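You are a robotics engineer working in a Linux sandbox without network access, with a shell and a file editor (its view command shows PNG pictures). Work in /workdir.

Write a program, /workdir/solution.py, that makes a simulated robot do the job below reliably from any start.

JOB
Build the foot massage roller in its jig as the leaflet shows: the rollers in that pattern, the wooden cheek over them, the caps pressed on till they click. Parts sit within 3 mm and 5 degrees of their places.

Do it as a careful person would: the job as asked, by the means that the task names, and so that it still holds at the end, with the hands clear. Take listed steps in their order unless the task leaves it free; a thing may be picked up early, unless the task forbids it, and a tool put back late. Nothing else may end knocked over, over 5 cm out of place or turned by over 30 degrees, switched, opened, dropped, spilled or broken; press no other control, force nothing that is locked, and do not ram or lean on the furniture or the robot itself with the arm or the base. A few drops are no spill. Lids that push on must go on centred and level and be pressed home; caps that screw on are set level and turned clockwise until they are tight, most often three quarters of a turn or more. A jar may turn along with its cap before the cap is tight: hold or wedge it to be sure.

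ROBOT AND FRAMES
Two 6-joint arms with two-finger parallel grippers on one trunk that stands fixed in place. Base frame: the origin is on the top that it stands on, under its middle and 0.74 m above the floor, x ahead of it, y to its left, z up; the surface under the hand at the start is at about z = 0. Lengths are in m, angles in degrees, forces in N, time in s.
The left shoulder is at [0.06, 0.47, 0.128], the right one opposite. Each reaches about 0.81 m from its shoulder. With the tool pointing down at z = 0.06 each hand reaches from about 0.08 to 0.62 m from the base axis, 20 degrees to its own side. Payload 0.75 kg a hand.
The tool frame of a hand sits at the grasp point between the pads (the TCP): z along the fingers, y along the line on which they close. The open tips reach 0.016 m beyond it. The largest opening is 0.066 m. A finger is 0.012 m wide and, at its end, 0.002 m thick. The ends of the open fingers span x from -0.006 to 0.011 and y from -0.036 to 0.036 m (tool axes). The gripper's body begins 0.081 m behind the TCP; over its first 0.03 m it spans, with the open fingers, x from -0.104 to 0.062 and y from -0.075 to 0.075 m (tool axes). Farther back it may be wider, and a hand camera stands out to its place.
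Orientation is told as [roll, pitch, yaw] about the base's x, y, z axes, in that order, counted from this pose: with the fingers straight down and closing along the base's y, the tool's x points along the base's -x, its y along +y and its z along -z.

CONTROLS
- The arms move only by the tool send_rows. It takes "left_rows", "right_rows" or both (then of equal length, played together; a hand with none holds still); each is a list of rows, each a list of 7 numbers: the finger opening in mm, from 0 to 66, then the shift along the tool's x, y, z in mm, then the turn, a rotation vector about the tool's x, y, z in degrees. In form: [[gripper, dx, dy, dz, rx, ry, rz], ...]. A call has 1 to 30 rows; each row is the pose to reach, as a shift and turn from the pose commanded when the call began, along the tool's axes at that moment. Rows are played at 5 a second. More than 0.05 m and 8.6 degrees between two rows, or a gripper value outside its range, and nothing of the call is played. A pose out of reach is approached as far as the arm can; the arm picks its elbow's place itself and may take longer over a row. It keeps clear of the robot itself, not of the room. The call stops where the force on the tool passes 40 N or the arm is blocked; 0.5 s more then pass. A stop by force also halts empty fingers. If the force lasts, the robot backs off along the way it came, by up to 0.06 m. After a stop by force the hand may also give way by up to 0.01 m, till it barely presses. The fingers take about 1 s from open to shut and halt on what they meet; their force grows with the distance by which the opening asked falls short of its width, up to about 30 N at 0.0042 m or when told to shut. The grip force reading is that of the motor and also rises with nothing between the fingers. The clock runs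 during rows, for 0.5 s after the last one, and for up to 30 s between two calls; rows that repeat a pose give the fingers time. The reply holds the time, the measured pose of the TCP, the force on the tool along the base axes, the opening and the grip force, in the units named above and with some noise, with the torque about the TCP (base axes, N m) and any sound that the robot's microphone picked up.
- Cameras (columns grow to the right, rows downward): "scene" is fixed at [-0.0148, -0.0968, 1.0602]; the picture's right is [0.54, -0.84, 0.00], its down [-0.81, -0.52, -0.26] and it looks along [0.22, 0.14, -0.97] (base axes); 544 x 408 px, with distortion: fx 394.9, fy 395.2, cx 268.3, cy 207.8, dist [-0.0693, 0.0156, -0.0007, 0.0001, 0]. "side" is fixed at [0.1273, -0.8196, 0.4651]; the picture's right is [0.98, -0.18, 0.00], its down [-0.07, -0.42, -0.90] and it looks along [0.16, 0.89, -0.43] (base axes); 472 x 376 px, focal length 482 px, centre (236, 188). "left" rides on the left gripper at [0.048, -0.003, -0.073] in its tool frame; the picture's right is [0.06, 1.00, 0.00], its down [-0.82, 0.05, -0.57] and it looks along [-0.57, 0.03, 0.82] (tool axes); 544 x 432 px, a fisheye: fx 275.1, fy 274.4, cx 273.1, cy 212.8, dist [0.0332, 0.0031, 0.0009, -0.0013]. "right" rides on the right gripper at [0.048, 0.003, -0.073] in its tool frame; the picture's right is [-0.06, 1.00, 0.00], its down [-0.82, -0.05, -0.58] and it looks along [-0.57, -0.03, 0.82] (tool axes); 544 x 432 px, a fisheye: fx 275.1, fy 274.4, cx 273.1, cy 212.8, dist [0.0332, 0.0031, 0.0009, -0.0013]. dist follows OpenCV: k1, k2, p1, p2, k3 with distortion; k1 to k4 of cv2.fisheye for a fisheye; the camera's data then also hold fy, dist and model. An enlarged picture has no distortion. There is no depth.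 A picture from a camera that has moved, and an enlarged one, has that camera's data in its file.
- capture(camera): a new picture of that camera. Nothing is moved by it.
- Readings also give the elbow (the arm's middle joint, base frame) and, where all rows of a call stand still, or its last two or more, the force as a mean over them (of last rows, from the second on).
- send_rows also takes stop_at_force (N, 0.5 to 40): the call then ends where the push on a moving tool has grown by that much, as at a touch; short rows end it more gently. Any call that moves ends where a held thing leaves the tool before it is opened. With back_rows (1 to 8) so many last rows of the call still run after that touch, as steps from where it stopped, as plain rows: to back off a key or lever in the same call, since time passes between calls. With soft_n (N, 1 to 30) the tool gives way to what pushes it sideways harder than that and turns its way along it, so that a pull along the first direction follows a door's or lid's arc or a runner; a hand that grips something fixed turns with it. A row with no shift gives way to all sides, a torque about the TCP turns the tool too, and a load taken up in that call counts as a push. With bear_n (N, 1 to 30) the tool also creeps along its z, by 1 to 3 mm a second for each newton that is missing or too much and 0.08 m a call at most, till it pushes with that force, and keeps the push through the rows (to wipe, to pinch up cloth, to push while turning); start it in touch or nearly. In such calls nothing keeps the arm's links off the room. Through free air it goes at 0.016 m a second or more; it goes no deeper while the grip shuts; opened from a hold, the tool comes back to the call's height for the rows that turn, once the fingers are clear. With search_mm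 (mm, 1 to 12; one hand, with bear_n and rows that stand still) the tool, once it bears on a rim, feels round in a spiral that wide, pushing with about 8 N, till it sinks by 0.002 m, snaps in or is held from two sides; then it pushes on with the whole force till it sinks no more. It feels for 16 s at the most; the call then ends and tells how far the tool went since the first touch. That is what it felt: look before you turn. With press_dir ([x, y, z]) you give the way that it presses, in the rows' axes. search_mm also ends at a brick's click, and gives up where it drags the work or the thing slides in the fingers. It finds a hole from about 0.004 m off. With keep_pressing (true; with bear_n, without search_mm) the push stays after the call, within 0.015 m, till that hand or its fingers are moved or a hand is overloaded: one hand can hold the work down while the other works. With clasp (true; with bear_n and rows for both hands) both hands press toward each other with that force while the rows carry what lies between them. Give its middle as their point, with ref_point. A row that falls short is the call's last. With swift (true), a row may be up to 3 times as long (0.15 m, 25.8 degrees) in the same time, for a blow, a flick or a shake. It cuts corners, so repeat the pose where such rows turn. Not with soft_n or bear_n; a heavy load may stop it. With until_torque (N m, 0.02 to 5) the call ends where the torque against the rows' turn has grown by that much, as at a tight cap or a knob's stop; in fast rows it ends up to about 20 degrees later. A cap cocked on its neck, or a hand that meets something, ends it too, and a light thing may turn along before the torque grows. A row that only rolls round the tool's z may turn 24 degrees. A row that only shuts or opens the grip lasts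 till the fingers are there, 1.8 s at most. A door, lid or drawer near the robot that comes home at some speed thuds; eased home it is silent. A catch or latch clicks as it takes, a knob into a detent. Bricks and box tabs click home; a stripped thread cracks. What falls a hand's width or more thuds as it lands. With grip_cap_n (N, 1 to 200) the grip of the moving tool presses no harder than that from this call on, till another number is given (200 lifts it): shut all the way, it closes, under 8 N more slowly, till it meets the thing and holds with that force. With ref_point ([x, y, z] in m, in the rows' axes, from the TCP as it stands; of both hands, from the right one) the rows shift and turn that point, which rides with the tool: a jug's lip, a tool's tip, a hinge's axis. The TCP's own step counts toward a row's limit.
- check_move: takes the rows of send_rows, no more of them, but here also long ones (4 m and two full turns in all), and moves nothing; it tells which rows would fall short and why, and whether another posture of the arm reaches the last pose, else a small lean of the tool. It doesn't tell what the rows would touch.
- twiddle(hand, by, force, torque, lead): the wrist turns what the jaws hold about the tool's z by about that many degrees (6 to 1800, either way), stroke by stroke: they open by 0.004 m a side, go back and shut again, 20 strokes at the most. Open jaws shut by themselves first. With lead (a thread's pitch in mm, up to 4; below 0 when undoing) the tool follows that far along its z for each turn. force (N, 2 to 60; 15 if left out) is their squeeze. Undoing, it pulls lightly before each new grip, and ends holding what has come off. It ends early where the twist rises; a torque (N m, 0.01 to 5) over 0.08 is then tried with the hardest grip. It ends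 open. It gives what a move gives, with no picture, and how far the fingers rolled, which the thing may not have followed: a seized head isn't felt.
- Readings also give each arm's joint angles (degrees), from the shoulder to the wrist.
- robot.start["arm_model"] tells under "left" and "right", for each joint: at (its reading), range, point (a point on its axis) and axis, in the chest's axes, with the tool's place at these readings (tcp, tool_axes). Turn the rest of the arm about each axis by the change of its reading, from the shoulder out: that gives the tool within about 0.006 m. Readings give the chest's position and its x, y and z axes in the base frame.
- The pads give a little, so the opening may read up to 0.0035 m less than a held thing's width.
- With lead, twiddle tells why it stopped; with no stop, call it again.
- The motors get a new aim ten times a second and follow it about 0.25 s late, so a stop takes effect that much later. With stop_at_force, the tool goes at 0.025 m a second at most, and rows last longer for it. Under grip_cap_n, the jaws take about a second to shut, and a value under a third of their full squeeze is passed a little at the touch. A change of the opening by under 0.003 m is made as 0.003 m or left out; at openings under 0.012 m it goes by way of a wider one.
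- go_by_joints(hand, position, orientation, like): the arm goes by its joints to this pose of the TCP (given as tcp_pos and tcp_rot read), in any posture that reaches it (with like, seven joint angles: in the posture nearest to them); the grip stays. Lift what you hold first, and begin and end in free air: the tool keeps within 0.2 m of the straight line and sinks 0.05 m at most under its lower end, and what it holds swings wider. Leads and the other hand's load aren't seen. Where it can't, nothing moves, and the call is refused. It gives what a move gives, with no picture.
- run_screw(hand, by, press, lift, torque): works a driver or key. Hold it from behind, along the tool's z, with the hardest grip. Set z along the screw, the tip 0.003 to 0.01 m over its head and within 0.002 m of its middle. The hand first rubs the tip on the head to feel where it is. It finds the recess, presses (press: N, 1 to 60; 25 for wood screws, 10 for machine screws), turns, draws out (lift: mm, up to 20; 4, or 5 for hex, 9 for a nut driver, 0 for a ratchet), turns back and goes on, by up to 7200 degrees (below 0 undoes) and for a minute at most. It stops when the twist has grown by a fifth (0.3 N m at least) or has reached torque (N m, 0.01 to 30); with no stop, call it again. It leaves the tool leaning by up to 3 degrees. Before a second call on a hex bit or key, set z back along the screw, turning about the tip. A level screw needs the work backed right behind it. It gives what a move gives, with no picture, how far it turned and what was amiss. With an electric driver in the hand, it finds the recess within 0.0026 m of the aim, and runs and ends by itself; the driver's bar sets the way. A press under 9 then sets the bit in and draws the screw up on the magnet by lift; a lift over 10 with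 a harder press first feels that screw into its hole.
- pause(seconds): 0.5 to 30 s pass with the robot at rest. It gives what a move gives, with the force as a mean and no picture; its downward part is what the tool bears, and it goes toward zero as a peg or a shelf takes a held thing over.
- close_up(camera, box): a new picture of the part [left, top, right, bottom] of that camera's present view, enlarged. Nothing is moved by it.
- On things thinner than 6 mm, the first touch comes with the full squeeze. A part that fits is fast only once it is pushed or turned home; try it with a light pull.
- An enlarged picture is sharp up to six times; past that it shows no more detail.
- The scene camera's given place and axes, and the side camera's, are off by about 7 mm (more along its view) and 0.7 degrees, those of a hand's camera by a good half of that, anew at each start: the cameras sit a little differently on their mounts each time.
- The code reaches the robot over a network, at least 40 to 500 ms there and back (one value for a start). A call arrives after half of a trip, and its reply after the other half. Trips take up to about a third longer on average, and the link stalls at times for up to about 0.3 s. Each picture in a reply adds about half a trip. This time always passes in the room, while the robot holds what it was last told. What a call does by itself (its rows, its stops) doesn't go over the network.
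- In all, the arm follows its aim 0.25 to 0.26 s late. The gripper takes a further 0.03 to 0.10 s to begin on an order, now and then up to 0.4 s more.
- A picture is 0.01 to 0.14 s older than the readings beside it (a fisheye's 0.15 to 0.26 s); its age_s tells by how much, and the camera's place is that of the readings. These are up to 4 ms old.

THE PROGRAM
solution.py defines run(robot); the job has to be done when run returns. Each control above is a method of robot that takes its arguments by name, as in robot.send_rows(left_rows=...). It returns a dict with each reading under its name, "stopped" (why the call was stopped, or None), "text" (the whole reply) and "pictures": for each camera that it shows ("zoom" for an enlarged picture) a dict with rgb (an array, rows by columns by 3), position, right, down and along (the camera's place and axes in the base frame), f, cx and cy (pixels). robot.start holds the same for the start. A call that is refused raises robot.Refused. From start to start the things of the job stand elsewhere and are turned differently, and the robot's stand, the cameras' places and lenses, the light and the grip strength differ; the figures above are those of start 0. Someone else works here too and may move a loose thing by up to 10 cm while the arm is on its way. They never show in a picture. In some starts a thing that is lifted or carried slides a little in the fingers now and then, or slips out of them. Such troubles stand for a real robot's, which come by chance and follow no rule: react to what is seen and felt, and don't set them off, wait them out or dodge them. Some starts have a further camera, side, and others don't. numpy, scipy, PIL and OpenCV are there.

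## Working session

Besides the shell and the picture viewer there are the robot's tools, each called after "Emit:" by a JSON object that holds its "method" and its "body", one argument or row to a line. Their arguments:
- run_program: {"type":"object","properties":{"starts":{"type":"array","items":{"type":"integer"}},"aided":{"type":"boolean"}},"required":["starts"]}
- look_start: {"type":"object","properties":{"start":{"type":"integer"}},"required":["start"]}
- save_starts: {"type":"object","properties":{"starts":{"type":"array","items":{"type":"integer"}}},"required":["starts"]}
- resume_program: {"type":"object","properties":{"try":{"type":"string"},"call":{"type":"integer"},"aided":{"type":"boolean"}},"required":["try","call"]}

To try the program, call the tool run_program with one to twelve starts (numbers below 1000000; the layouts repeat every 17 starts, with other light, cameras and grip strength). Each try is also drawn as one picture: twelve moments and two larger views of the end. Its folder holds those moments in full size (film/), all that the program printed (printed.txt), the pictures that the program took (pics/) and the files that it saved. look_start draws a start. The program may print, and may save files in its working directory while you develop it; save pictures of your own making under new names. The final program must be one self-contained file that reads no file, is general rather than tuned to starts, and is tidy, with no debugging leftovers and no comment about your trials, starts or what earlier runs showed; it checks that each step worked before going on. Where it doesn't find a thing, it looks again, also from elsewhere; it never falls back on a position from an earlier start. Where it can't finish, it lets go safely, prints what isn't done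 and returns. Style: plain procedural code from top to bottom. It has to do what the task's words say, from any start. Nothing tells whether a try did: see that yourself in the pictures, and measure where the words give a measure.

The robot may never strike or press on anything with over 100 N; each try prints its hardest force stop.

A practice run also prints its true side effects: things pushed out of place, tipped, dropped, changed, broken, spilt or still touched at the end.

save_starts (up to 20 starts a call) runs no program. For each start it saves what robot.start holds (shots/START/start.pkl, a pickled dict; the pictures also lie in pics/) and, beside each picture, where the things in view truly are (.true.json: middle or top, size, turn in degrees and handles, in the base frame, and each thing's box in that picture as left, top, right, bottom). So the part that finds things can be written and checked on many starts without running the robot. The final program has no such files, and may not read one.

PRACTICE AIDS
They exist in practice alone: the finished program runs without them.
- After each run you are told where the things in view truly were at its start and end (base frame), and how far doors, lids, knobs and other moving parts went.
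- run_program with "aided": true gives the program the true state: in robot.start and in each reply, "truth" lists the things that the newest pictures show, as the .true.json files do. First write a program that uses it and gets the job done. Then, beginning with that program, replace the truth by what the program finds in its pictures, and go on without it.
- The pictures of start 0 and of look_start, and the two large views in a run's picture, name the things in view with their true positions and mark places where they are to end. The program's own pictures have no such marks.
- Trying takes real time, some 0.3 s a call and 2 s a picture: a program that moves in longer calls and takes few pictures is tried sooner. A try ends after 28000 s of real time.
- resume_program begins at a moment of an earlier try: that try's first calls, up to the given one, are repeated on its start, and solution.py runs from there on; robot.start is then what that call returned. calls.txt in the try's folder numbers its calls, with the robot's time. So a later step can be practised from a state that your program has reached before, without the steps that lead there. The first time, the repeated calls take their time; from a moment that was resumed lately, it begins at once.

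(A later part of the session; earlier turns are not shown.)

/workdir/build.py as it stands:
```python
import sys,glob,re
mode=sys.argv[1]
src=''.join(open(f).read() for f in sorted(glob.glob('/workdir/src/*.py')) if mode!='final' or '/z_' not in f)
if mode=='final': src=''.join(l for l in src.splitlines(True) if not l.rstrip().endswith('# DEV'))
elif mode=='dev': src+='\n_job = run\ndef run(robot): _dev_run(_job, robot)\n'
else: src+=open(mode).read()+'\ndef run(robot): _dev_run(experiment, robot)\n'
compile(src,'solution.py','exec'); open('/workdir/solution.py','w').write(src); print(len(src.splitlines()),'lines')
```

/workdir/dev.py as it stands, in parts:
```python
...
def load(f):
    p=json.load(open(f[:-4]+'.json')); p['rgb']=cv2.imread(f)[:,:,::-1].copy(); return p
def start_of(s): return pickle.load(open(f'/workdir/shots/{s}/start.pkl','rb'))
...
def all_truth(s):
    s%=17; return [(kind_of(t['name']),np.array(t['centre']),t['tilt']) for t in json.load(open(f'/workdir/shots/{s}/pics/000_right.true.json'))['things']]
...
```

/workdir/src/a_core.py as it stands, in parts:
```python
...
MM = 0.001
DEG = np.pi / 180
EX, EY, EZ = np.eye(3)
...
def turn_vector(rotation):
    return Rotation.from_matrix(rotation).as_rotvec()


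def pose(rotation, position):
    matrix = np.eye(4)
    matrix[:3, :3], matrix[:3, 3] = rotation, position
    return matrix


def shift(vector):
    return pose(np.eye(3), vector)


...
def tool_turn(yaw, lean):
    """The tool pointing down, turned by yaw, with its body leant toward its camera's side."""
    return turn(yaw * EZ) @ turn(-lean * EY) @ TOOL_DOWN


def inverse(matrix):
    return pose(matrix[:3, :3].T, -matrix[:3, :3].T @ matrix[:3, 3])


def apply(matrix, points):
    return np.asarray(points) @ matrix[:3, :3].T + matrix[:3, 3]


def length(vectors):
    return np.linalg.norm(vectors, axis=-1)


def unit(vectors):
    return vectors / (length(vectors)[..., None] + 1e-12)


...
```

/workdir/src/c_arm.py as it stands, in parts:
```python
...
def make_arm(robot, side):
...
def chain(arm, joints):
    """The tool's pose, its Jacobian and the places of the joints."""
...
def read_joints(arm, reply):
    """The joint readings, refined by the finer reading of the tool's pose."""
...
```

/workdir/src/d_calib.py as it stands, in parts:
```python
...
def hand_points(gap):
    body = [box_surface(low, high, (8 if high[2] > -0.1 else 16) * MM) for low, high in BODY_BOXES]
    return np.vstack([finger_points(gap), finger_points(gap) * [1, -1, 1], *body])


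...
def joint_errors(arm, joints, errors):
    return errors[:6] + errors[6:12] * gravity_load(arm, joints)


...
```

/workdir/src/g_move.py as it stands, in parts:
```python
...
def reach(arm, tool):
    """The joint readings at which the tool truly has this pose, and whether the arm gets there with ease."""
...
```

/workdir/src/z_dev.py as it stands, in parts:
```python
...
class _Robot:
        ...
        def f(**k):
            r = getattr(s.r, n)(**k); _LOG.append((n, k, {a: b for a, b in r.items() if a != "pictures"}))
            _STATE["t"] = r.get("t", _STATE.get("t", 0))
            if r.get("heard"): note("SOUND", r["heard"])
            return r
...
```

```bash
cd /workdir; cat t31.py; cat mont.py; grep -n -A200 "SLOT cap" runs/010_start106/log.txt | grep -v -E " pic |settled" | cut -c1-190 | head -150
```

```text
from dev import *
ims=[]
for d,mx in(('010_start106',6),('010_start115',3),('010_start116',3)):
    w,P,L=run_of(d); n=0
    for p in P:
        if p.get('loose',[0])[0]=='cap' and (p['loose'][1][2,2]<.9 or d[-1]=='6' and p['t']>850 and p['t']<1010 and d[-3:]=='106' and p['loose'][1][0,3]>.15) and n<mx:
            n+=1; im=(255*(p['rgb'][:,:,::-1]/255.)**.55).astype(np.uint8)[90:-90,90:-90]; im=cv2.resize(im,(360,360)); cv2.putText(im,'%s %d'%(d[-3:],p['t']),(3,14),0,.5,(0,0,255),1); ims.append(im)
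ims=ims[:12]; ims+=[ims[0]*0]*(-len(ims)%4)
cv2.imwrite('v/a.png',np.vstack([np.hstack(ims[i:i+4]) for i in range(0,len(ims),4)]))
import sys, cv2, numpy as np
def mont(files, out, cols=2, scale=1.0, labels=None):
    ims=[cv2.imread(f) if isinstance(f,str) else f for f in files]
    ims=[cv2.resize(i,None,fx=scale,fy=scale,interpolation=cv2.INTER_CUBIC if scale>1 else cv2.INTER_AREA) for i in ims]
    h=max(i.shape[0] for i in ims); w=max(i.shape[1] for i in ims)
    rows=(len(ims)+cols-1)//cols
    M=np.zeros((rows*h,cols*w,3),np.uint8)
    for k,i in enumerate(ims):
        r,c=divmod(k,cols); M[r*h:r*h+i.shape[0],c*w:c*w+i.shape[1]]=i
        if labels: cv2.putText(M,str(labels[k]),(c*w+3,r*h+14),0,0.5,(0,255,255),1)
    cv2.imwrite(out,M)
if __name__=='__main__':
    mont(sys.argv[4:],sys.argv[1],int(sys.argv[2]),float(sys.argv[3]),[f.split('/')[-1][:-4] if 'shots' not in f else f.split('/')[1] for f in sys.argv[4:]])
272: 762.3 SLOT cap 0 168.80
273- 762.3 grasp right [ 317.94 -258.84   14.5 ] axis [-0.  0.  1.] cost 1.51 held [-0.17  0.   -0.98] [ 39.22   2.89 128.83  -0.47  40.13   7.01]
276- 774.7 near 0.96 [ 318.16 -259.65   15.33] [ 0. -0.  1.]
278- 780.4 gripped 18.50 32.10 [ 3.89  0.   11.81]
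279- 782.0 fitting 0.73 drop 0.00 [67.39 29.93 53.71  2.23 88.32 -6.3 ]
281- 788.1 in hand 0.94 [-0.17  1.14  0.51] [-0.12 -0.45 -0.  ] 18.50
284- 793.8 in hand 0.89 [ 0.46 -0.02  0.12] [-0.11 -0.67  0.  ] 18.50
285- 793.8 entered [ 0.34 -0.35 -6.53] [ 4.1 12.   3.6]
286- 795.5 SOUND snap
287- 795.5 press 6 True [ 0.28 -0.07  1.03] [ 4.4  8.6 14.1]
288- 796.8 press 13 True [ 0.31 -0.1   1.05] [ 0.   0.4 10.9]
289- 797.9 let go [258.36  28.03 182.69]
291- 805.6 in place 0.85 [ 0.11 -0.61  0.92]
292: 805.6 SLOT cap 1 168.80
293- 805.6 grasp right [ 402.84 -220.72   18.55] axis [-0.12  0.97  0.19] cost 6.03 held [-0.71 -0.   -0.71] [ 47.66  36.43  80.82 -23.84  88.79 -41.21]
296- 816.7 near 0.80 [ 407.82 -215.89    8.68] [-0.99 -0.15  0.02]
297- 816.7 grasp right [ 407.82 -215.89    8.68] axis [-0.99 -0.15  0.02] cost 12.15 held [ 0.71 -0.   -0.71] [ 47.74  13.3  129.23 -87.37  27.98 119.46]
300- 829.5 near 0.77 [ 411.36 -214.99    8.78] [-0.99 -0.16  0.04]
301- 829.5 grasp right [ 411.36 -214.99    8.78] axis [-0.99 -0.16  0.04] cost 9.83 held [-0.82 -0.   -0.57] [ 44.42  13.29 123.41 -50.95  25.89 -98.87]
304- 846.1 near 0.80 [ 412.53 -217.52   10.54] [ 0.14 -0.97  0.2 ]
305- 846.1 grasp right [ 412.53 -217.52   10.54] axis [ 0.14 -0.97  0.2 ] cost 9.54 held [ 0.71  0.   -0.71] [ 18.84  27.24  99.08  41.15  66.6  -91.92]
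308- 857.6 near 0.65 [ 411.38 -216.45    6.5 ] [0. 0. 1.]
309- 857.6 gave up
311: 866.7 SLOT cap 1 168.80
312- 866.7 grasp right [ 415.51 -216.43    9.43] axis [ 0.1  -0.99  0.09] cost 115.97 held [-0.91 -0.   -0.42] [ 23.35  28.36  93.09  26.75  69.61 100.93]
315- 879.3 near 0.84 [ 416.01 -216.24    9.43] [0.98 0.17 0.13]
316- 879.3 grasp right [ 416.01 -216.24    9.43] axis [0.98 0.17 0.13] cost 118.38 held [-0.91  0.   -0.42] [25.99 33.29 83.76 19.78 79.3   6.23]
319- 890.7 near 0.92 [ 415.2  -215.2     9.21] [0.98 0.15 0.1 ]
321- 896.1 gripped 19.00 31.50 [ 1.34  0.   14.9 ]
322- 897.6 set down [148.88  22.44  31.4 ]
323- 910.0 STOP stopped in row 8 (right hand): the force on the tool passed its limit at 44 N (the readings are from after the stop); the commanded pose is now the measured one  [ 70.72  12.
324- 911.1 STOP stopped in row 3 (right hand): the force on the tool passed its limit at 46 N (the readings are from after the stop); the commanded pose is now the measured one  [  70.78   1
326: 928.8 SLOT cap 1 168.80
327- 928.8 grasp left [  66.75 -192.63    7.55] axis [-0. -0.  1.] cost 1.81 held [-0.5  -0.   -0.87] [ 86.17  50.82  53.63  12.96  48.27 -18.  ]
330- 945.1 near 0.98 [  62.68 -193.97    9.5 ] [ 0. -0.  1.]
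332- 949.9 gripped 18.70 32.30 [ 3.63  0.   13.54]
333- 951.4 fitting 0.00 drop 0.00 [ 62.83  -4.41 106.74   1.6   49.8    4.23]
335- 958.2 in hand 0.97 [ 0.78 -1.4  -3.45] [-0.04 -1.78  0.  ] 18.70
336- 958.2 set down [144.73 132.11  27.99]
339: 983.3 SLOT cap 1 168.80
340- 983.3 grasp right [181.56   3.13  16.07] axis [0. 0. 1.] cost 4.31 held [-0.64 -0.   -0.77] [ 88.58  46.91  63.32 -32.72  94.01 126.56]
343-1003.7 near 0.92 [181.81   3.08  17.7 ] [-0.54  0.84  0.06]
344-1003.7 grasp left [181.81   3.08  17.7 ] axis [-0.54  0.84  0.06] cost 11.80 held [-0.71  0.   -0.71] [ 81.38  17.04 120.2  -72.14  18.83 -85.48]
347-1030.3 near 0.92 [179.65   3.88  18.42] [-0.56  0.82  0.1 ]
348-1030.3 grasp right [179.65   3.88  18.42] axis [-0.56  0.82  0.1 ] cost 6.03 held [-0.71  0.   -0.71] [ 85.21  60.1   37.95 -24.34 114.21 -41.32]
351-1058.1 near 0.90 [180.72   1.21  17.76] [ 0.57 -0.82  0.09]
352-1058.1 grasp left [180.72   1.21  17.76] axis [ 0.57 -0.82  0.09] cost 168.96 held [-0.71  0.    0.71] [  83.81   18.45  123.38 -104.15   25.6   129.28]
355-1080.8 near 0.92 [178.18   3.6   19.36] [-0.56  0.82  0.1 ]
356-1080.8 gave up
358:1090.2 SLOT cap 1 168.80
359-1090.2 no grasp
361:1093.9 SLOT cap 1 168.80
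362-1093.9 grasp left [145.45 133.28  15.23] axis [-0.  0.  1.] cost 0.78 held [ 0. -0. -1.] [ 74.95   9.82 118.47   4.26  53.21 -77.14]
365-1104.1 near 0.98 [144.95 133.93  17.5 ] [-0.  0.  1.]
367-1110.5 gripped 18.70 32.00 [2.49 0.   9.45]
368-1112.0 fitting 0.02 drop 0.00 [61.85 15.04 77.14  4.33 89.63  1.99]
370-1121.2 in hand 0.91 [ 1.06 -1.07  1.06] [-0.06 -0.91 -0.  ] 18.70
374-1133.5 in hand 0.84 [ 0.86 -0.15 -0.84] [-0.53  1.19 -0.  ] 18.70
375-1133.5 entered [ 0.18  1.52 -7.91] [-0.5  2.1  9.7]
376-1135.2 SOUND snap
377-1135.2 press 6 True [0.73 1.2  1.12] [-1.3  1.6 14.8]
378-1136.5 press 13 True [0.6  1.27 1.04] [-1.3  0.4 16. ]
379-1137.6 let go [259.84  80.38 180.46]
381-1143.8 in place 0.85 [0.72 0.56 0.79]
382:1143.8 SLOT cap 2 168.80
383-1143.8 no grasp
385:1150.7 SLOT cap 2 168.80
386-1150.7 no grasp
388:1153.8 SLOT cap 2 168.80
389-1153.8 no grasp
391:1156.9 SLOT cap 2 168.80
392-1156.9 no grasp
394:1160.1 SLOT cap 2 168.80
395-1160.1 no grasp
397:1163.2 SLOT cap 2 168.80
398-1163.2 no grasp
400:1166.4 SLOT cap 2 168.80
401-1166.4 no grasp
403:1169.5 SLOT cap 2 168.80
404-1169.5 no grasp
406:1172.7 SLOT cap 2 168.80
407-1172.7 no grasp
409:1175.8 SLOT cap 2 168.80
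410-1175.8 no grasp
```

```bash
cd /workdir; python3 t31.py
```

```text
(no output)
```

View /workdir/v/a.png

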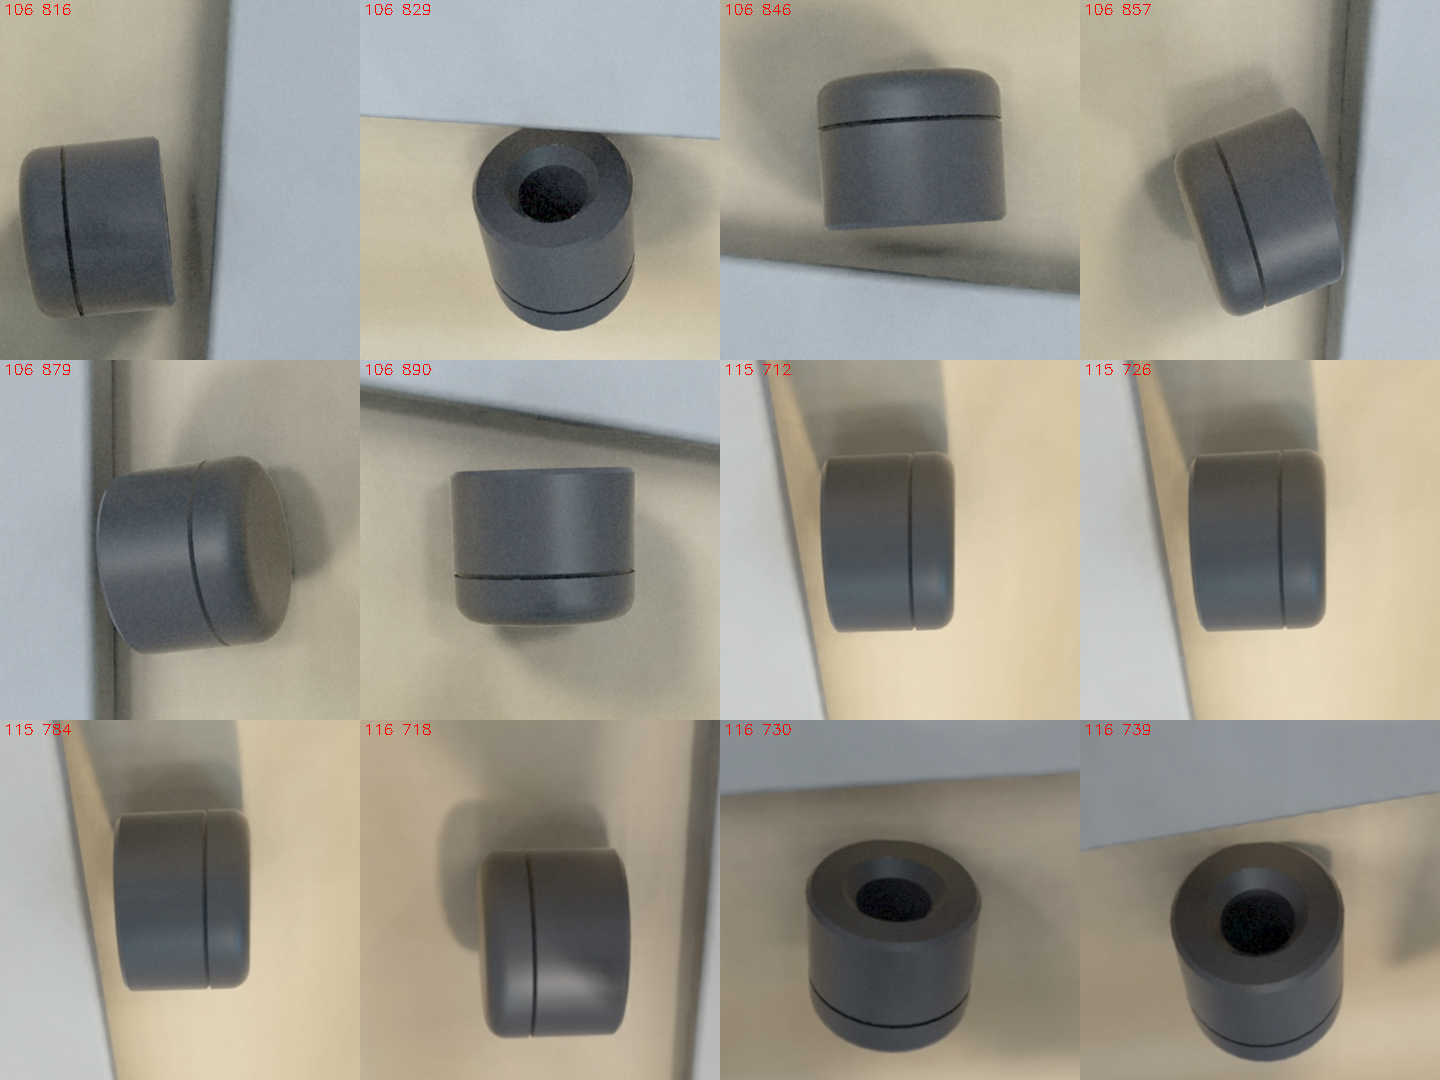

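```bash
cd /workdir; grep -n -A1 "passed its limit" runs/010*/log.txt | cut -c1-60,150-330; cat > t34.py <<'E'
from dev import *
for d in ('010_start104','010_start106'):
    w,P,L=pickle.load(open(f'/workdir/runs/{d}/state.pkl','rb'))
    for i,(n,k,r) in enumerate(L):
        if r.get('stopped') and 'force' in r['stopped']:
            arm=w.arms[0] if 'left_rows' in k else w.arms[1]
            q=read_joints(arm,r); q=q+joint_errors(arm,q,arm.errors); T,J,pts=chain(arm,q)
            print(d,i,r['t'],arm.side,q/DEG,'F',r[arm.side+'_wrist_force'],r[arm.side+'_ft_torque'],'rows',len(k[arm.side+'_rows']))
            print(' tcp',T[:3,3]/MM,'z',T[:3,2],'x',T[:3,0]); print(' pts',(pts/MM).round().tolist(),'jig',w.jig[:2,3])
            o=w.arms[arm is w.arms[0]]; print(' other',r[o.side+'_tcp_pos'],r[o.side+'_elbow']); print(r['text'][:400])
            q0=read_joints(arm,L[i-1][2]) if arm.side+'_tcp_pos' in L[i-1][2] else None
            if q0 is not None: print(' from',q0/DEG,chain(arm,q0)[0][:3,3]/MM)
E
python3 t34.py
```

```text
runs/010_start104/log.txt:146: 446.5 STOP stopped in row 6 (he stop); the commanded pose is now the measured one  [ 72.06  40.72  46.3  -27.44  84.4   54.31]
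runs/010_start104/log.txt-147- 446.5 gave up
--
runs/010_start106/log.txt:323: 910.0 STOP stopped in row 8 (the stop); the commanded pose is now the measured one  [ 70.72  12.26 112.11  69.42  26.61 -97.69]
runs/010_start106/log.txt:324: 911.1 STOP stopped in row 3 (the stop); the commanded pose is now the measured one  [  70.78   12.31  112.48   72.7    25.95 -100.51]
runs/010_start106/log.txt-325- 928.8 pic 496
010_start104 239 446.5 left [ 72.027  40.183  46.619 -25.3    82.433  56.361] F [1.6, -7.5, 8.2] [0.08, 0.49, -0.12] rows 11
 tcp [318.024 -50.793 158.107] z [ 0.46  -0.042 -0.887] x [-0.848  0.276 -0.452]
 pts [[60.0, 470.0, 80.0], [60.0, 470.0, 128.0], [134.0, 243.0, 319.0], [196.0, 53.0, 330.0], [226.0, -42.0, 335.0], [274.0, -47.0, 242.0]] jig [ 0.301 -0.072]
 other [0.2664, -0.4711, 0.2515] [-0.0381, -0.4731, 0.418]
t: 446.5
left_tcp_pos: [0.3226, -0.0433, 0.1568]
left_tcp_rot: [10.1, -27.1, -20.8]
left_wrist_force: [1.6, -7.5, 8.2]
left_ft_torque: [0.08, 0.49, -0.12]
left_finger_gap: 0.0492
left_gripper_force: 0.2
left_joint angles: [72.1, 40.7, 0.0, 46.3, -27.4, 84.4, 54.3]
left_elbow: [0.1341, 0.2409, 0.3168]
right_tcp_pos: [0.2664, -0.4711, 0.2515]
right_tcp_rot: [-2.0, -1.7, 2.6]
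right_wrist_force: [-1.0
 from [ 63.109  30.933  57.508 -22.802  84.735  48.482] [367.959  33.398 179.952]
010_start106 486 910.0 right [ 71.332  12.688 111.902  68.306  24.58  -98.234] F [-3.0, -4.3, 2.4] [0.05, -0.58, -0.57] rows 12
 tcp [147.919  31.644 109.003] z [-0.155  0.751 -0.642] x [ 0.318 -0.578 -0.752]
 pts [[60.0, -470.0, 80.0], [60.0, -470.0, 128.0], [100.0, -352.0, 408.0], [153.0, -196.0, 294.0], [179.0, -118.0, 237.0], [163.0, -40.0, 170.0]] jig [0.256 0.082]
 other [0.2493, 0.4597, 0.2501] [-0.0429, 0.468, 0.4162]
t: 910.0
left_tcp_pos: [0.2493, 0.4597, 0.2501]
left_tcp_rot: [-4.4, 1.5, -0.3]
left_wrist_force: [-0.1, 0.1, 0.0]
left_ft_torque: [-0.02, 0.02, -0.02]
left_finger_gap: 0.0605
left_gripper_force: 0.1
left_joint angles: [-1.4, -31.0, 0.0, 114.6, 4.3, 98.1, -1.2]
left_elbow: [-0.0429, 0.468, 0.4162]
right_tcp_pos: [0.1458, 0.0291, 0.1125]
right_tcp_rot: [-9.8, -50.0, 116.3]
right_wrist_force: [-3.0,
 from [ 70.689  12.27  110.755  63.712  28.424 -88.88 ] [144.225  28.331 114.065]
010_start106 487 911.1 right [  71.4     12.735  112.274   71.584   23.924 -101.051] F [-2.2, -3.9, 2.4] [0.13, -0.7, -0.91] rows 3
 tcp [148.217  33.289 109.794] z [-0.15   0.763 -0.629] x [ 0.311 -0.567 -0.763]
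 pts [[60.0, -470.0, 80.0], [60.0, -470.0, 128.0], [100.0, -352.0, 407.0], [152.0, -197.0, 293.0], [178.0, -119.0, 235.0], [162.0, -39.0, 169.0]] jig [0.256 0.082]
 other [0.2493, 0.4597, 0.2501] [-0.0429, 0.468, 0.4162]
t: 911.1
left_tcp_pos: [0.2493, 0.4597, 0.2501]
left_tcp_rot: [-4.4, 1.5, -0.3]
left_wrist_force: [0.4, -0.9, 0.6]
left_ft_torque: [-0.01, -0.04, 0.0]
left_finger_gap: 0.0605
left_gripper_force: 0.0
left_joint angles: [-1.4, -31.0, 0.0, 114.6, 4.3, 98.1, -1.2]
left_elbow: [-0.0429, 0.468, 0.4162]
right_tcp_pos: [0.1462, 0.0311, 0.1135]
right_tcp_rot: [-10.4, -51.0, 116.2]
right_wrist_force: [-2.2,
 from [ 70.715  12.261 112.108  69.419  26.614 -97.695] [145.836  29.172 112.501]
```

```bash
cd /workdir
cat > exp.py <<'E'

def experiment(robot):
    import pickle
    arm = make_arm(robot, "right")
    rng = np.random.default_rng(1); out = []
    print(np.degrees(arm.limits).round().tolist())
    here = chain(arm, arm.zero)[0]
    for n in range(420):
        waist = rng.uniform(-30, 130) if n < 300 else rng.uniform(70, 125)
        twist = rng.uniform(-175, 175)
        a = np.radians([min(waist, 60), -5, 95, 0, 80, twist])
        if n < 300: b = np.radians([waist, rng.uniform(-45, 20), rng.uniform(135, 175), rng.uniform(-35, 35), rng.uniform(25, 120), twist])
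        else: b = np.radians([waist, rng.uniform(-10, 45), rng.uniform(50, 130), rng.uniform(-45, 45), rng.uniform(30, 110), twist])
        path = list(np.linspace(arm.zero, a, 5)[1:]) + list(np.linspace(a, b, 26)[1:])
        steps = [inverse(here) @ chain(arm, q)[0] for q in path]
        rows = [[66, *s[:3, 3] / MM, *turn_vector(s[:3, :3]) / DEG] for s in steps]
        try: r = robot.check_move(right_rows=np.array(rows).tolist())
        except robot.Refused as e: out.append((path, "REFUSED " + str(e))); continue
        out.append((path, r["text"]))
    pickle.dump((out, robot.start["arm_model"]), open("probe.pkl", "wb"))
    for o in out[:3]: print(o[1][:400])
E
python3 build.py exp.py
```

```text
1565 lines
```

Emit:
{"method": "run_program", "body": {
  "starts": [0]
}}

```text
start 0: the program ran to its end; ended at 29 s after 420 calls; force stops 0; side effects: none; picture: runs/011_start0/film.png
truly, at the start (base frame, m): ridged wooden roller middle [0.193, 0.246, 0.021], turned 169.0 degrees; orange barrel roller middle [0.385, -0.331, 0.021], turned 146.0 degrees; ridged wooden roller middle [0.403, -0.086, 0.021], turned 88.0 degrees; teal fluted roller middle [0.322, 0.409, 0.021], turned 41.0 degrees; ridged wooden roller middle [0.212, -0.329, 0.021], turned -18.0 degrees; teal fluted roller middle [0.389, 0.108, 0.021], turned 102.0 degrees; teal fluted roller middle [0.501, -0.293, 0.013], turned -8.0 degrees; ridged wooden roller middle [0.18, 0.344, 0.021], turned 8.0 degrees; teal fluted roller middle [0.323, -0.137, 0.021], turned -171.0 degrees; ridged wooden roller middle [0.252, -0.271, 0.021], turned 108.0 degrees; orange barrel roller middle [0.26, 0.301, 0.021], turned -43.0 degrees; ridged wooden roller middle [0.193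, -0.114, 0.021], turned -110.0 degrees; dark wooden cheek middle [0.392, 0.275, 0.015], turned -90.0 degrees; black end cap middle [0.517, -0.21, 0.008], turned 14.0 degrees; black end cap middle [0.376, 0.023, 0.016], turned -5.0 degrees; black end cap middle [0.207, -0.218, 0.016], turned -144.0 degrees
truly, at the end (base frame, m): ridged wooden roller middle [0.193, 0.246, 0.021], turned 169.0 degrees; orange barrel roller middle [0.385, -0.331, 0.021], turned 146.0 degrees; ridged wooden roller middle [0.403, -0.086, 0.021], turned 88.0 degrees; teal fluted roller middle [0.322, 0.409, 0.021], turned 41.0 degrees; ridged wooden roller middle [0.212, -0.329, 0.021], turned -18.0 degrees; teal fluted roller middle [0.389, 0.108, 0.021], turned 102.0 degrees; teal fluted roller middle [0.501, -0.293, 0.013], turned -8.0 degrees; ridged wooden roller middle [0.18, 0.344, 0.021], turned 8.0 degrees; teal fluted roller middle [0.323, -0.137, 0.021], turned -171.0 degrees; ridged wooden roller middle [0.252, -0.271, 0.021], turned 108.0 degrees; orange barrel roller middle [0.26, 0.301, 0.021], turned -43.0 degrees; ridged wooden roller middle [0.193, -0.114, 0.021], turned -110.0 degrees; dark wooden cheek middle [0.392, 0.275, 0.015], turned -90.0 degrees; black end cap middle [0.517, -0.21, 0.008], turned 14.0 degrees; black end cap middle [0.376, 0.023, 0.016], turned -5.0 degrees; black end cap middle [0.207, -0.218, 0.016], turned -144.0 degrees
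[[-175.0, 175.0], [-104.0, 70.0], [2.0, 178.0], [-175.0, 175.0], [-105.0, 126.0], [-175.0, 175.0]]
right hand would fall short: row 22, 23, 24, 25, 26, 27, 28, 29 (row 22: the arm would meet the robot's body; short by 0.02 m and 2.0 degrees; no clear posture reaches the last pose from here)
every row is in reach
right hand would fall short: row 29 (row 29: the arm would meet the robot's body; short by 0.009 m and 1.0 degrees; no clear posture reaches the last pose from here; it does with the tool turned by [-6.0, 12.0, -6.0] degrees about the base axes)
sim 0 s, real 224 s, cpu 8 s, calls 420, pics 0, mem 114
```

```bash
cd /workdir; cat > t35.py <<'E'
from dev import *
import re,collections
out,model=pickle.load(open('runs/011_start0/probe.pkl','rb'))
rb=SimpleNamespace(start=start_of(0)); arm=make_arm(rb,'right')
print(arm.points/MM,arm.axes)
D=[];cnt=collections.Counter()
for path,t in out:
    m=re.search(r'\(row (\d+): ([^;]*); short by ([\d.]+) m',t)
    cnt[m.group(2) if m else t[:30]]+=1
    if m and 'body' in m.group(2):
        k=int(m.group(1))-1; D.append((path[k],1,float(m.group(3)))); D+=[(q,0,0) for q in path[max(k-3,0):k]]
    elif not m: D+=[(q,0,0) for q in path[-9::4]]
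print(cnt); pickle.dump(D,open('self.pkl','wb'))
def seg(p,a,b):
    t=np.clip((p-a)@(b-a)/((b-a)@(b-a)),0,1); return length(p-a-t[:,None]*(b-a))
F=[]
for q,y,s in D:
    T,J,pts=chain(arm,q); H=apply(T,hand_points(66*MM))
    up=unit(pts[2]-pts[1]); 
    base=seg(H,pts[1]*[1,1,0],pts[1]).min()
    mast=length(H[:,:2]).min(); mast2=min(seg(np.linspace(pts[2],pts[4],12),np.zeros(3),EZ).min(),9)
    F.append((y,base,seg(H,pts[1],pts[2]).min(),mast,mast2,*(q/DEG),*T[:3,3]))
F=np.array(F); F[:,1:5]/=MM
B=F[F[:,0]==1]; print(len(B)); print(B[np.argsort(B[:,1])][::4].round(1)[:,:11])
for k in (1,2,3,4): print(k,'ok min',np.percentile(F[F[:,0]==0,k],[0,1,5,10]),'bad',np.percentile(B[:,k],[5,50,90,95,100]))
E
python3 t35.py
```

```text
[[  59.812 -470.124   79.9  ]
 [  59.812 -470.124  127.9  ]
 [ 168.47  -324.567  374.   ]
 [ 284.332 -169.314  423.7  ]
 [ 342.163  -91.637  448.5  ]
 [ 341.163  -92.936  343.8  ]] [[ 0.     0.     1.   ]
 [-0.801  0.598  0.   ]
 [-0.801  0.598  0.   ]
 [ 0.579  0.776  0.248]
 [-0.802  0.598  0.001]
 [-0.01  -0.012 -1.   ]]
Counter({"the arm would meet the robot's body": 216, 'every row is in reach': 134, 'joint 6 at its end (1 is at the shoulder)': 70})
216
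[[   1.    19.6   15.1  430.1  470.2    0.1  -22.   145.1   -5.2  105.6  -37.6]
 [   1.    32.7   27.2  261.3  321.7   61.6  -14.   142.4    1.6  105.6   53.5]
 [   1.    40.9   32.7  274.4  327.4   66.    -7.   153.3   18.    65.3  145.7]
 [   1.    43.1   43.1  227.5  286.4   84.6  -22.9  143.8   -1.6   99.9   36.8]
 [   1.    45.8   37.7  238.7  317.4   59.4   -1.8  140.8    0.8  108.3  -44.6]
 [   1.    46.8   36.6  232.1  289.9   84.5  -14.2  150.4   26.1  101.    62. ]
 [   1.    49.5   58.   325.3  437.1   30.    -1.   142.8   -8.5   92.7  -79.1]
 [   1.    52.2   57.3  483.8  487.8   -6.3   -2.   143.6  -14.7   94.4  111.9]
 [   1.    56.8   44.5  332.5  454.3   23.8  -32.   145.5   26.9  113.5   -5.2]
 [   1.    57.    56.1  393.4  466.7   -4.1  -20.7  144.9   16.1   93.2 -139.4]
 [   1.    61.6   46.7  364.7  422.7   34.2  -17.6  145.4  -23.7  105.3  113.3]
 [   1.    62.7   62.1  248.7  295.7   73.2  -15.7  144.8   14.   104.4  116.6]
 [   1.    64.7   66.2  426.5  474.5    5.    -9.2  138.9    4.3   97.    34.8]
 [   1.    68.2   71.9  205.8  282.7  105.4  -22.8  144.2   -2.8   88.6   40.3]
 [   1.    70.9   70.9  470.3  450.   -11.1  -37.6  156.4  -16.1   51.3  -48.9]
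 [   1.    72.1   73.   444.8  478.3    7.9    1.8  148.   -13.    53.1 -162.7]
 [   1.    73.2   74.5  222.7  328.3   83.8  -26.1  156.   -27.1   59.1  -20. ]
 [   1.    76.5   52.3  341.8  468.4   16.   -22.4  147.1   24.7   93.3  162. ]
 [   1.    78.8   63.1  318.9  376.8   51.9  -27.1  151.1   -9.5   69.4  157.7]
 [   1.    81.7  108.9  207.   285.2  114.    10.9  152.   -21.3   52.4    6.9]
 [   1.    83.9   83.9  434.1  470.4   -5.1  -14.7  150.6    8.5   67.7  -20.5]
 [   1.    85.1   96.6  212.7  281.2   76.6   -2.4  147.8  -12.7   68.6   -3.2]
 [   1.    86.    85.6  197.   264.8   83.2  -15.7  140.9    4.8   84.5  -66. ]
 [   1.    87.6   87.8  283.1  357.1   59.6  -20.4  154.6   -5.2   47.3   62.8]
 [   1.    89.3   90.5  404.5  457.    22.7  -18.4  146.4  -16.3   73.9  153.9]
 [   1.    89.7   90.   221.9  281.9  111.3  -10.3  149.2  -21.9   63.5   98.1]
 [   1.    91.1   96.1  453.4  473.9    8.1  -10.3  152.6  -18.4   57.2   48.5]
 [   1.    91.8  103.8  410.6  457.9   22.2    6.9  136.4  -16.7   92.2  155.6]
 [   1.    93.1   94.   202.   303.1   81.4  -12.9  153.4   19.6   53.6  -71. ]
 [   1.    93.9   95.9  299.1  376.9   46.1   -7.1  145.5  -24.7   75.2  -71.2]
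 [   1.    94.9  103.   154.4  213.4   89.1   -0.2  136.3    4.1   87.5  -64.5]
 [   1.    95.4   97.8  454.1  471.6    1.6  -19.9  159.6  -17.5   34.5   -8. ]
 [   1.    95.9   95.9  367.1  431.3   31.9  -22.6  151.2   -1.3   56.8  133.3]
 [   1.    96.4  104.9  468.4  472.4   -4.3  -12.8  139.4   -5.7   86.2  -20.3]
 [   1.    97.9  104.7  501.1  508.2  -29.1   -1.   134.4    8.1   96.3    4. ]
 [   1.    98.1  106.   192.6  281.3   66.4   -0.2  136.6   11.2   86.7  -99.7]
 [   1.    98.9   95.2  166.4  223.2   80.4    6.3  135.5   -2.7   90.   159.7]
 [   1.   100.6  113.2  336.   455.3   23.4    6.6  147.7   16.7   60.1  -63.4]
 [   1.   101.8  103.7  358.5  470.7   14.    -4.7  141.9   25.2   81.5 -156.6]
 [   1.   102.4  107.   193.5  243.6   90.7   -5.8  142.9    6.    69.2   64. ]
 [   1.   102.9  103.   328.4  439.9   29.1  -10.8  139.5    3.7   79.9 -129.5]
 [   1.   103.9  109.5  313.3  439.4   29.3    0.8  141.5   11.9   76.6  -60.6]
 [   1.   105.3  123.6  334.7  394.9   40.8   10.2  136.6   -8.6   87.1   34.1]
 [   1.   107.    97.1  470.4  503.7   -5.8    6.7  133.3    1.1   94.2 -165. ]
 [   1.   111.3  116.   156.   205.8  104.7    4.7  136.1   13.7   83.1  -83.2]
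 [   1.   300.4  242.2   24.6  129.6   98.6    2.8  112.8   -1.8   48.6  -82.2]
 [   1.   335.5  241.8    1.4   99.4   91.7    9.7  104.1    5.    59.3  -29.1]
 [   1.   350.9  239.7    9.2  145.9  106.    -3.    99.8  -11.6   54.8  124.1]
 [   1.   364.8  244.4    2.2  146.5   93.2   -5.2   88.6   28.9   47.1  152.9]
 [   1.   376.7  242.3    1.4   86.4   90.8    8.8   87.4   13.2   73.8   36.2]
 [   1.   394.3  253.3    2.    71.3   91.1   12.1   78.9    8.9   77.7  -83.3]
 [   1.   408.4  240.4    2.3   76.2   99.9    8.    81.   -28.2   70.4  -41.1]
 [   1.   452.9  253.9    0.4   52.6   98.8   12.5   80.2  -21.1   42.6    1.6]
 [   1.   485.2  242.4   20.5  169.3  110.3    0.3   63.5  -13.5   47.7   64.1]]
1 ok min [33.815 51.63  65.458 77.205] bad [ 42.419  91.563 366.786 410.178 511.016]
2 ok min [32.608 45.34  61.153 74.807] bad [ 34.99   95.91  241.113 247.21  256.613]
3 ok min [ 0.138  0.868  3.446 25.403] bad [  1.61  283.925 461.987 478.417 534.994]
4 ok min [  3.104  29.807  93.358 125.891] bad [ 67.403 359.29  475.488 484.537 539.301]
```

```bash
cd /workdir; cat > t36.py <<'E'
from dev import *
D=pickle.load(open('self.pkl','rb'))
rb=SimpleNamespace(start=start_of(0)); arm=make_arm(rb,'right')
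def seg(p,a,b):
    t=np.clip((p-a)@(b-a)/((b-a)@(b-a)),0,1); return length(p-a-t[:,None]*(b-a))
R=[];Y=[];Q=[]
for q,y,s in D:
    T,J,pts=chain(arm,q)
    if q[2]<120*DEG or min(length(T[:2,3]),length(pts[4][:2]))<.17: continue
    R.append((T,pts)); Y.append(y); Q.append(q/DEG)
Y=np.array(Y);Q=np.array(Q); print(len(Y),Y.sum())
def score(f):
    o=np.argsort(f); c=np.cumsum(1-Y[o])+(Y.sum()-np.cumsum(Y[o])); k=c.argmin(); return int(c[k]),round(f[o][k]/MM,1)
H=hand_points(66*MM)
sets={'all':H,'fingers':H[H[:,2]>-.079],'body':H[H[:,2]<=-.079],'nobracket':H[H[:,0]>-.036]}
for z0,z1 in((-.2,0),(-.2,-.05),(-.2,-.08),(-.2,-.1),(-.2,-.13),(-.15,-.08),(-.1,0),(-.2,-.2)): sets['axis %g %g'%(z0,z1)]=np.linspace([0,0,z0],[0,0,z1],12)
for n,P in sets.items():
    o=[]
    for name,ab in(('col',lambda p:(p[1]*[1,1,0],p[1])),('col200',lambda p:(p[1]*[1,1,0],p[1]+.08*EZ)),('low',lambda p:(p[1]*[1,1,0],p[0])),('upper',lambda p:(p[1],p[2])),('sh',lambda p:(p[1],p[1]+1e-4))):
        o.append((name,score(np.array([seg(apply(T,P),*ab(p)).min() for T,p in R]))))
    print(n,o)
im=np.full((700,1400,3),255,np.uint8)
for (T,p),y,q in zip(R,Y,Q):
    c=(0,0,255) if y else (0,160,0)
    b=apply(T,[0,0,-.1]); cv2.circle(im,(int(length((b-p[1])[:2])*2500),700-int((b[2]+.05)*2000)),3,c,-1)
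    cv2.circle(im,(700+int((q[5]+180)*700/360),700-int(length((b-p[1])[:2])*2500)),3,c,-1)
cv2.imwrite('v/a.png',im)
E
python3 t36.py
```

```text
959 178
all [('col', (159, np.float64(50.5))), ('col200', (164, np.float64(38.3))), ('low', (155, np.float64(71.4))), ('upper', (163, np.float64(40.0))), ('sh', (160, np.float64(50.4)))]
fingers [('col', (162, np.float64(49.5))), ('col200', (165, np.float64(38.3))), ('low', (156, np.float64(71.4))), ('upper', (164, np.float64(49.3))), ('sh', (163, np.float64(49.3)))]
body [('col', (166, np.float64(91.3))), ('col200', (171, np.float64(51.7))), ('low', (158, np.float64(96.2))), ('upper', (172, np.float64(75.9))), ('sh', (170, np.float64(91.0)))]
nobracket [('col', (162, np.float64(49.5))), ('col200', (165, np.float64(38.3))), ('low', (156, np.float64(71.4))), ('upper', (164, np.float64(49.3))), ('sh', (163, np.float64(49.3)))]
axis -0.2 0 [('col', (163, np.float64(65.7))), ('col200', (162, np.float64(65.5))), ('low', (162, np.float64(90.5))), ('upper', (163, np.float64(65.7))), ('sh', (163, np.float64(65.6)))]
axis -0.2 -0.05 [('col', (158, np.float64(116.9))), ('col200', (164, np.float64(99.1))), ('low', (145, np.float64(146.4))), ('upper', (153, np.float64(108.4))), ('sh', (158, np.float64(116.8)))]
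axis -0.2 -0.08 [('col', (149, np.float64(142.4))), ('col200', (169, np.float64(119.2))), ('low', (121, np.float64(163.2))), ('upper', (152, np.float64(130.0))), ('sh', (148, np.float64(142.4)))]
axis -0.2 -0.1 [('col', (138, np.float64(157.9))), ('col200', (173, np.float64(113.8))), ('low', (122, np.float64(178.9))), ('upper', (147, np.float64(147.9))), ('sh', (139, np.float64(158.3)))]
axis -0.2 -0.13 [('col', (150, np.float64(168.7))), ('col200', (172, np.float64(136.1))), ('low', (153, np.float64(187.8))), ('upper', (139, np.float64(168.4))), ('sh', (152, np.float64(168.5)))]
axis -0.15 -0.08 [('col', (149, np.float64(142.4))), ('col200', (168, np.float64(119.2))), ('low', (121, np.float64(163.2))), ('upper', (152, np.float64(130.0))), ('sh', (148, np.float64(142.4)))]
axis -0.1 0 [('col', (163, np.float64(65.7))), ('col200', (162, np.float64(65.5))), ('low', (162, np.float64(90.5))), ('upper', (163, np.float64(65.7))), ('sh', (163, np.float64(65.6)))]
axis -0.2 -0.2 [('col', (169, np.float64(180.0))), ('col200', (177, np.float64(158.6))), ('low', (166, np.float64(223.4))), ('upper', (169, np.float64(170.0))), ('sh', (169, np.float64(179.8)))]
```

View /workdir/v/a.png

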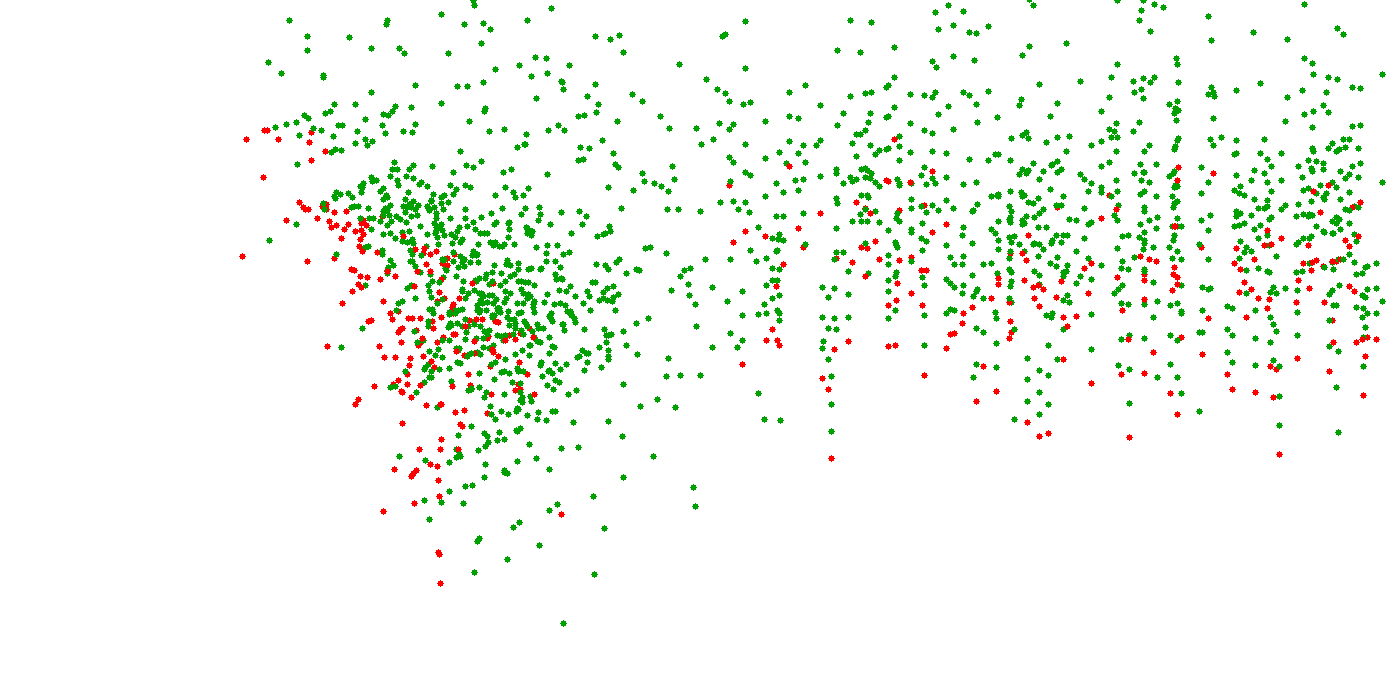

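```bash
cd /workdir; cat > t37.py <<'E'
from dev import *
from scipy.optimize import minimize
D=pickle.load(open('self.pkl','rb'))
rb=SimpleNamespace(start=start_of(0)); arm=make_arm(rb,'right')
R=[];Y=[];Q=[]
for q,y,s in D:
    T,J,pts=chain(arm,q)
    if q[2]<120*DEG or min(length(T[:2,3]),length(pts[4][:2]))<.17: continue
    B=inverse(shift(pts[1]*[1,1,0]))
    R.append((B@T,apply(B,pts))); Y.append(y); Q.append(q/DEG)
Y=np.array(Y);Q=np.array(Q); Ts=np.array([r[0] for r in R]); Ps=np.array([r[1] for r in R])
def score(f):
    o=np.argsort(f); c=np.cumsum(1-Y[o])+(Y.sum()-np.cumsum(Y[o])); k=c.argmin(); return int(c[k]),round(float(f[o][k]/MM),1)
def segd(p,a,b):
    t=np.clip(((p-a)*(b-a)).sum(-1)/(((b-a)**2).sum(-1)+1e-12),0,1); return length(p-a-t[...,None]*(b-a))
# greedy: pairs (hand point, body point) such that distance<r implies bad
H=np.array([[x,y,z] for x in range(-120,61,15) for y in range(-75,76,25) for z in range(-200,17,18)])*MM
W=np.einsum('nij,hj->nhi',Ts[:,:3,:3],H)+Ts[:,None,:3,3]
left=Y==1
cands={}
for z in np.arange(-.1,.2,.02): cands['base z%.2f'%z]=length(W-[0,0,z])
for t in np.arange(.1,1,.1): cands['upper %.1f'%t]=length(W-(Ps[:,1]+t*(Ps[:,2]-Ps[:,1]))[:,None])
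for it in range(8):
    best=(0,)
    for n,d in cands.items():
        r=np.sort(d[Y==0],0)[2]; c=(d[left]<r).sum(0); k=c.argmax()
        if c[k]>best[0]: best=(c[k],n,H[k]/MM,r[k]/MM,d[:,k]<r[k])
    print(best[:4]); left&=~best[4]
print(left.sum()); print(np.c_[Q[left],Ts[left,:3,3]/MM].round()[:20])
E
python3 t37.py
```

```text
(np.int64(31), 'base z0.04', array([  0., -50., -20.]), np.float64(121.26839413313995))
(np.int64(22), 'upper 0.2', array([  0.,   0., -74.]), np.float64(126.45198952100996))
(np.int64(20), 'base z0.04', array([  0.,  50., -56.]), np.float64(135.7214681421264))
(np.int64(13), 'base z0.02', array([15., 25., 16.]), np.float64(104.70531040842789))
(np.int64(11), 'base z0.06', array([  0., -25., -92.]), np.float64(157.77300077311642))
(np.int64(8), 'base z0.02', array([-60.,  75.,  16.]), np.float64(79.14692203362921))
(np.int64(6), 'base z0.02', array([ 0.,  0., 16.]), np.float64(107.9151416032163))
(np.int64(5), 'base z-0.06', array([-105.,    0.,  -92.]), np.float64(173.58744256634918))
62
[[  63.    4.  134.    0.   91.  -84.   59.  119.   68.]
 [ -13.  -16.  145.    8.   70.   47.  148.   -8.   57.]
 [ 105.    5.  136.   14.   83.  -83.  -81.  123.   49.]
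 [ -10.   -8.  142.   17.   82.  -97.  132.   37.   70.]
 [ -25.   -2.  138.  -16.  104. -110.   60.  -87.  121.]
 [  66.  -13.  142.    6.   80.  -87.   34.  126.   73.]
 [  13.    5.  136.  -12.   99.   27.  115.  -15.   91.]
 [   1.  -11.  141.   -1.   77.  -90.  138.   -0.   63.]
 [  -4.  -13.  139.   -6.   86.  -20.  123.  -29.   88.]
 [   2.  -20.  160.  -17.   35.   -8.  173.  -29.    6.]
 [  46.  -15.  149.   -4.   62.   49.  108.   92.   33.]
 [  72.    1.  140.  -11.   77.  -77.   78.  118.   39.]
 [  29.    1.  141.   12.   77.  -61.   90.   96.   37.]
 [ 100.  -15.  140.   -2.  101.   82.   -8.   81.  123.]
 [  87.   -4.  139.    9.   93.  145.  -26.  103.   89.]
 [ 103.   14.  139.   -0.   50.  -80.  -39.  180.  -48.]
 [   8.    2.  148.  -13.   53. -163.  149.  -16.  -15.]
 [   5.   -9.  139.    4.   97.   35.   95.   23.  105.]
 [  98.   19.  150.  -17.   36.  137.   16.  141.  -82.]
 [   9.   11.  134.  -11.   90.  -72.  130.  -17.   52.]]
```

```bash
cd /workdir; python3 - <<'E'
from dev import *
o=[]
for s in range(17):
    for k,c,t in all_truth(s):
        d=min(length(c[:2]-[.06,y]) for y in(.47,-.47)); m=length(c[:2])
        if d<.2 or m<.15 or d>.56: o.append((round(d*1e3),round(m*1e3),s,k,c.tolist(),t))
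for x in sorted(o): print(x)
E
cat > exp.py <<'E'

def experiment(robot):
    import pickle
    arm = make_arm(robot, "right")
    rng = np.random.default_rng(2); out = []
    here = chain(arm, arm.zero)[0]
    while len(out) < 900:
        b = rng.uniform(-10, 100) * DEG; r = rng.uniform(.09, .18); z = rng.choice([.025, .025, .07, rng.uniform(.02, .25)])
        T = pose(tool_turn(rng.uniform(0, 360) * DEG, rng.uniform(-35, 55) * DEG), arm.points[0] * [1, 1, 0] + [r * np.cos(b), r * np.sin(b), z])
        q, ok = reach(arm, T)
        if not ok or abs(q[3]) > 50 * DEG or q[4] < 25 * DEG: continue
        a = np.radians([min(q[0] / DEG, 70), -5, 95, 0, 80, q[5] / DEG])
        path = list(np.linspace(arm.zero, a, 5)[1:]) + list(np.linspace(a, q, 5)[1:])
        steps = [inverse(here) @ chain(arm, q)[0] for q in path]
        rows = [[36, *s[:3, 3] / MM, *turn_vector(s[:3, :3]) / DEG] for s in steps]
        try: r = robot.check_move(right_rows=np.array(rows).tolist())
        except robot.Refused as e: out.append((path, "REFUSED " + str(e))); continue
        out.append((path, r["text"]))
    pickle.dump((out, robot.start["arm_model"]), open("probe.pkl", "wb"))
E
python3 build.py exp.py
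```

```text
(124, 400, 1, 'cap', [0.14, -0.375, 0.016], 0)
(139, 443, 16, 'wood', [0.182, 0.404, 0.021], 0)
(141, 336, 4, 'orange', [0.019, 0.335, 0.013], 0)
(144, 394, 11, 'orange', [0.156, 0.362, 0.016], 71)
(156, 412, 1, 'cap', [0.18, -0.371, 0.016], 0)
(159, 466, 10, 'wood', [0.21, 0.416, 0.021], 0)
(161, 459, 3, 'orange', [0.209, 0.409, 0.021], 0)
(163, 393, 5, 'cap', [0.173, -0.353, 0.016], 0)
(163, 519, 9, 'cap', [0.223, -0.469, 0.016], 0)
(170, 422, 7, 'orange', [0.199, 0.372, 0.021], 0)
(172, 387, 12, 'wood', [0.177, 0.344, 0.021], 0)
(174, 388, 0, 'wood', [0.18, 0.344, 0.021], 0)
(175, 369, 14, 'wood', [0.165, -0.33, 0.018], 22)
(175, 410, 6, 'cap', [0.196, -0.36, 0.016], 0)
(176, 411, 9, 'wood', [0.198, -0.36, 0.021], 0)
(178, 332, 10, 'teal', [0.128, 0.306, 0.013], 0)
(179, 428, 7, 'cap', [0.21, -0.373, 0.016], 0)
(181, 381, 6, 'wood', [0.181, 0.335, 0.021], 0)
(184, 298, 3, 'wood', [0.079, 0.287, 0.013], 0)
(185, 324, 1, 'wood', [0.128, 0.298, 0.021], 0)
(185, 441, 8, 'cap', [0.222, -0.381, 0.016], 0)
(187, 490, 12, 'wood', [0.242, 0.426, 0.021], 0)
(192, 330, 4, 'orange', [0.144, -0.297, 0.021], 0)
(192, 499, 8, 'teal', [0.248, 0.433, 0.021], 0)
(193, 321, 15, 'wood', [0.134, 0.292, 0.013], 0)
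(193, 479, 1, 'orange', [0.244, -0.412, 0.021], 0)
(194, 288, 14, 'wood', [0.077, 0.277, 0.013], 0)
(194, 426, 16, 'teal', [0.222, -0.364, 0.021], 0)
(198, 443, 3, 'wood', [0.234, -0.376, 0.021], 0)
(199, 358, 7, 'wood', [0.179, 0.31, 0.021], 0)
(200, 470, 16, 'wood', [0.247, 0.4, 0.021], 0)
(347, 138, 14, 'teal', [0.063, 0.123, 0.013], 0)
(358, 119, 8, 'cap', [0.038, -0.113, 0.008], 0)
(361, 147, 16, 'wood', [0.097, -0.111, 0.013], 0)
(401, 130, 10, 'wood', [0.108, -0.072, 0.013], 0)
(428, 140, 5, 'teal', [0.132, -0.048, 0.021], 0)
(449, 148, 5, 'wood', [0.145, 0.029, 0.021], 0)
(451, 134, 4, 'wood', [0.132, 0.025, 0.021], 0)
(573, 421, 7, 'cap', [0.42, -0.024, 0.016], 0)
(580, 412, 9, 'wood', [0.412, -0.009, 0.021], 0)
1563 lines
```

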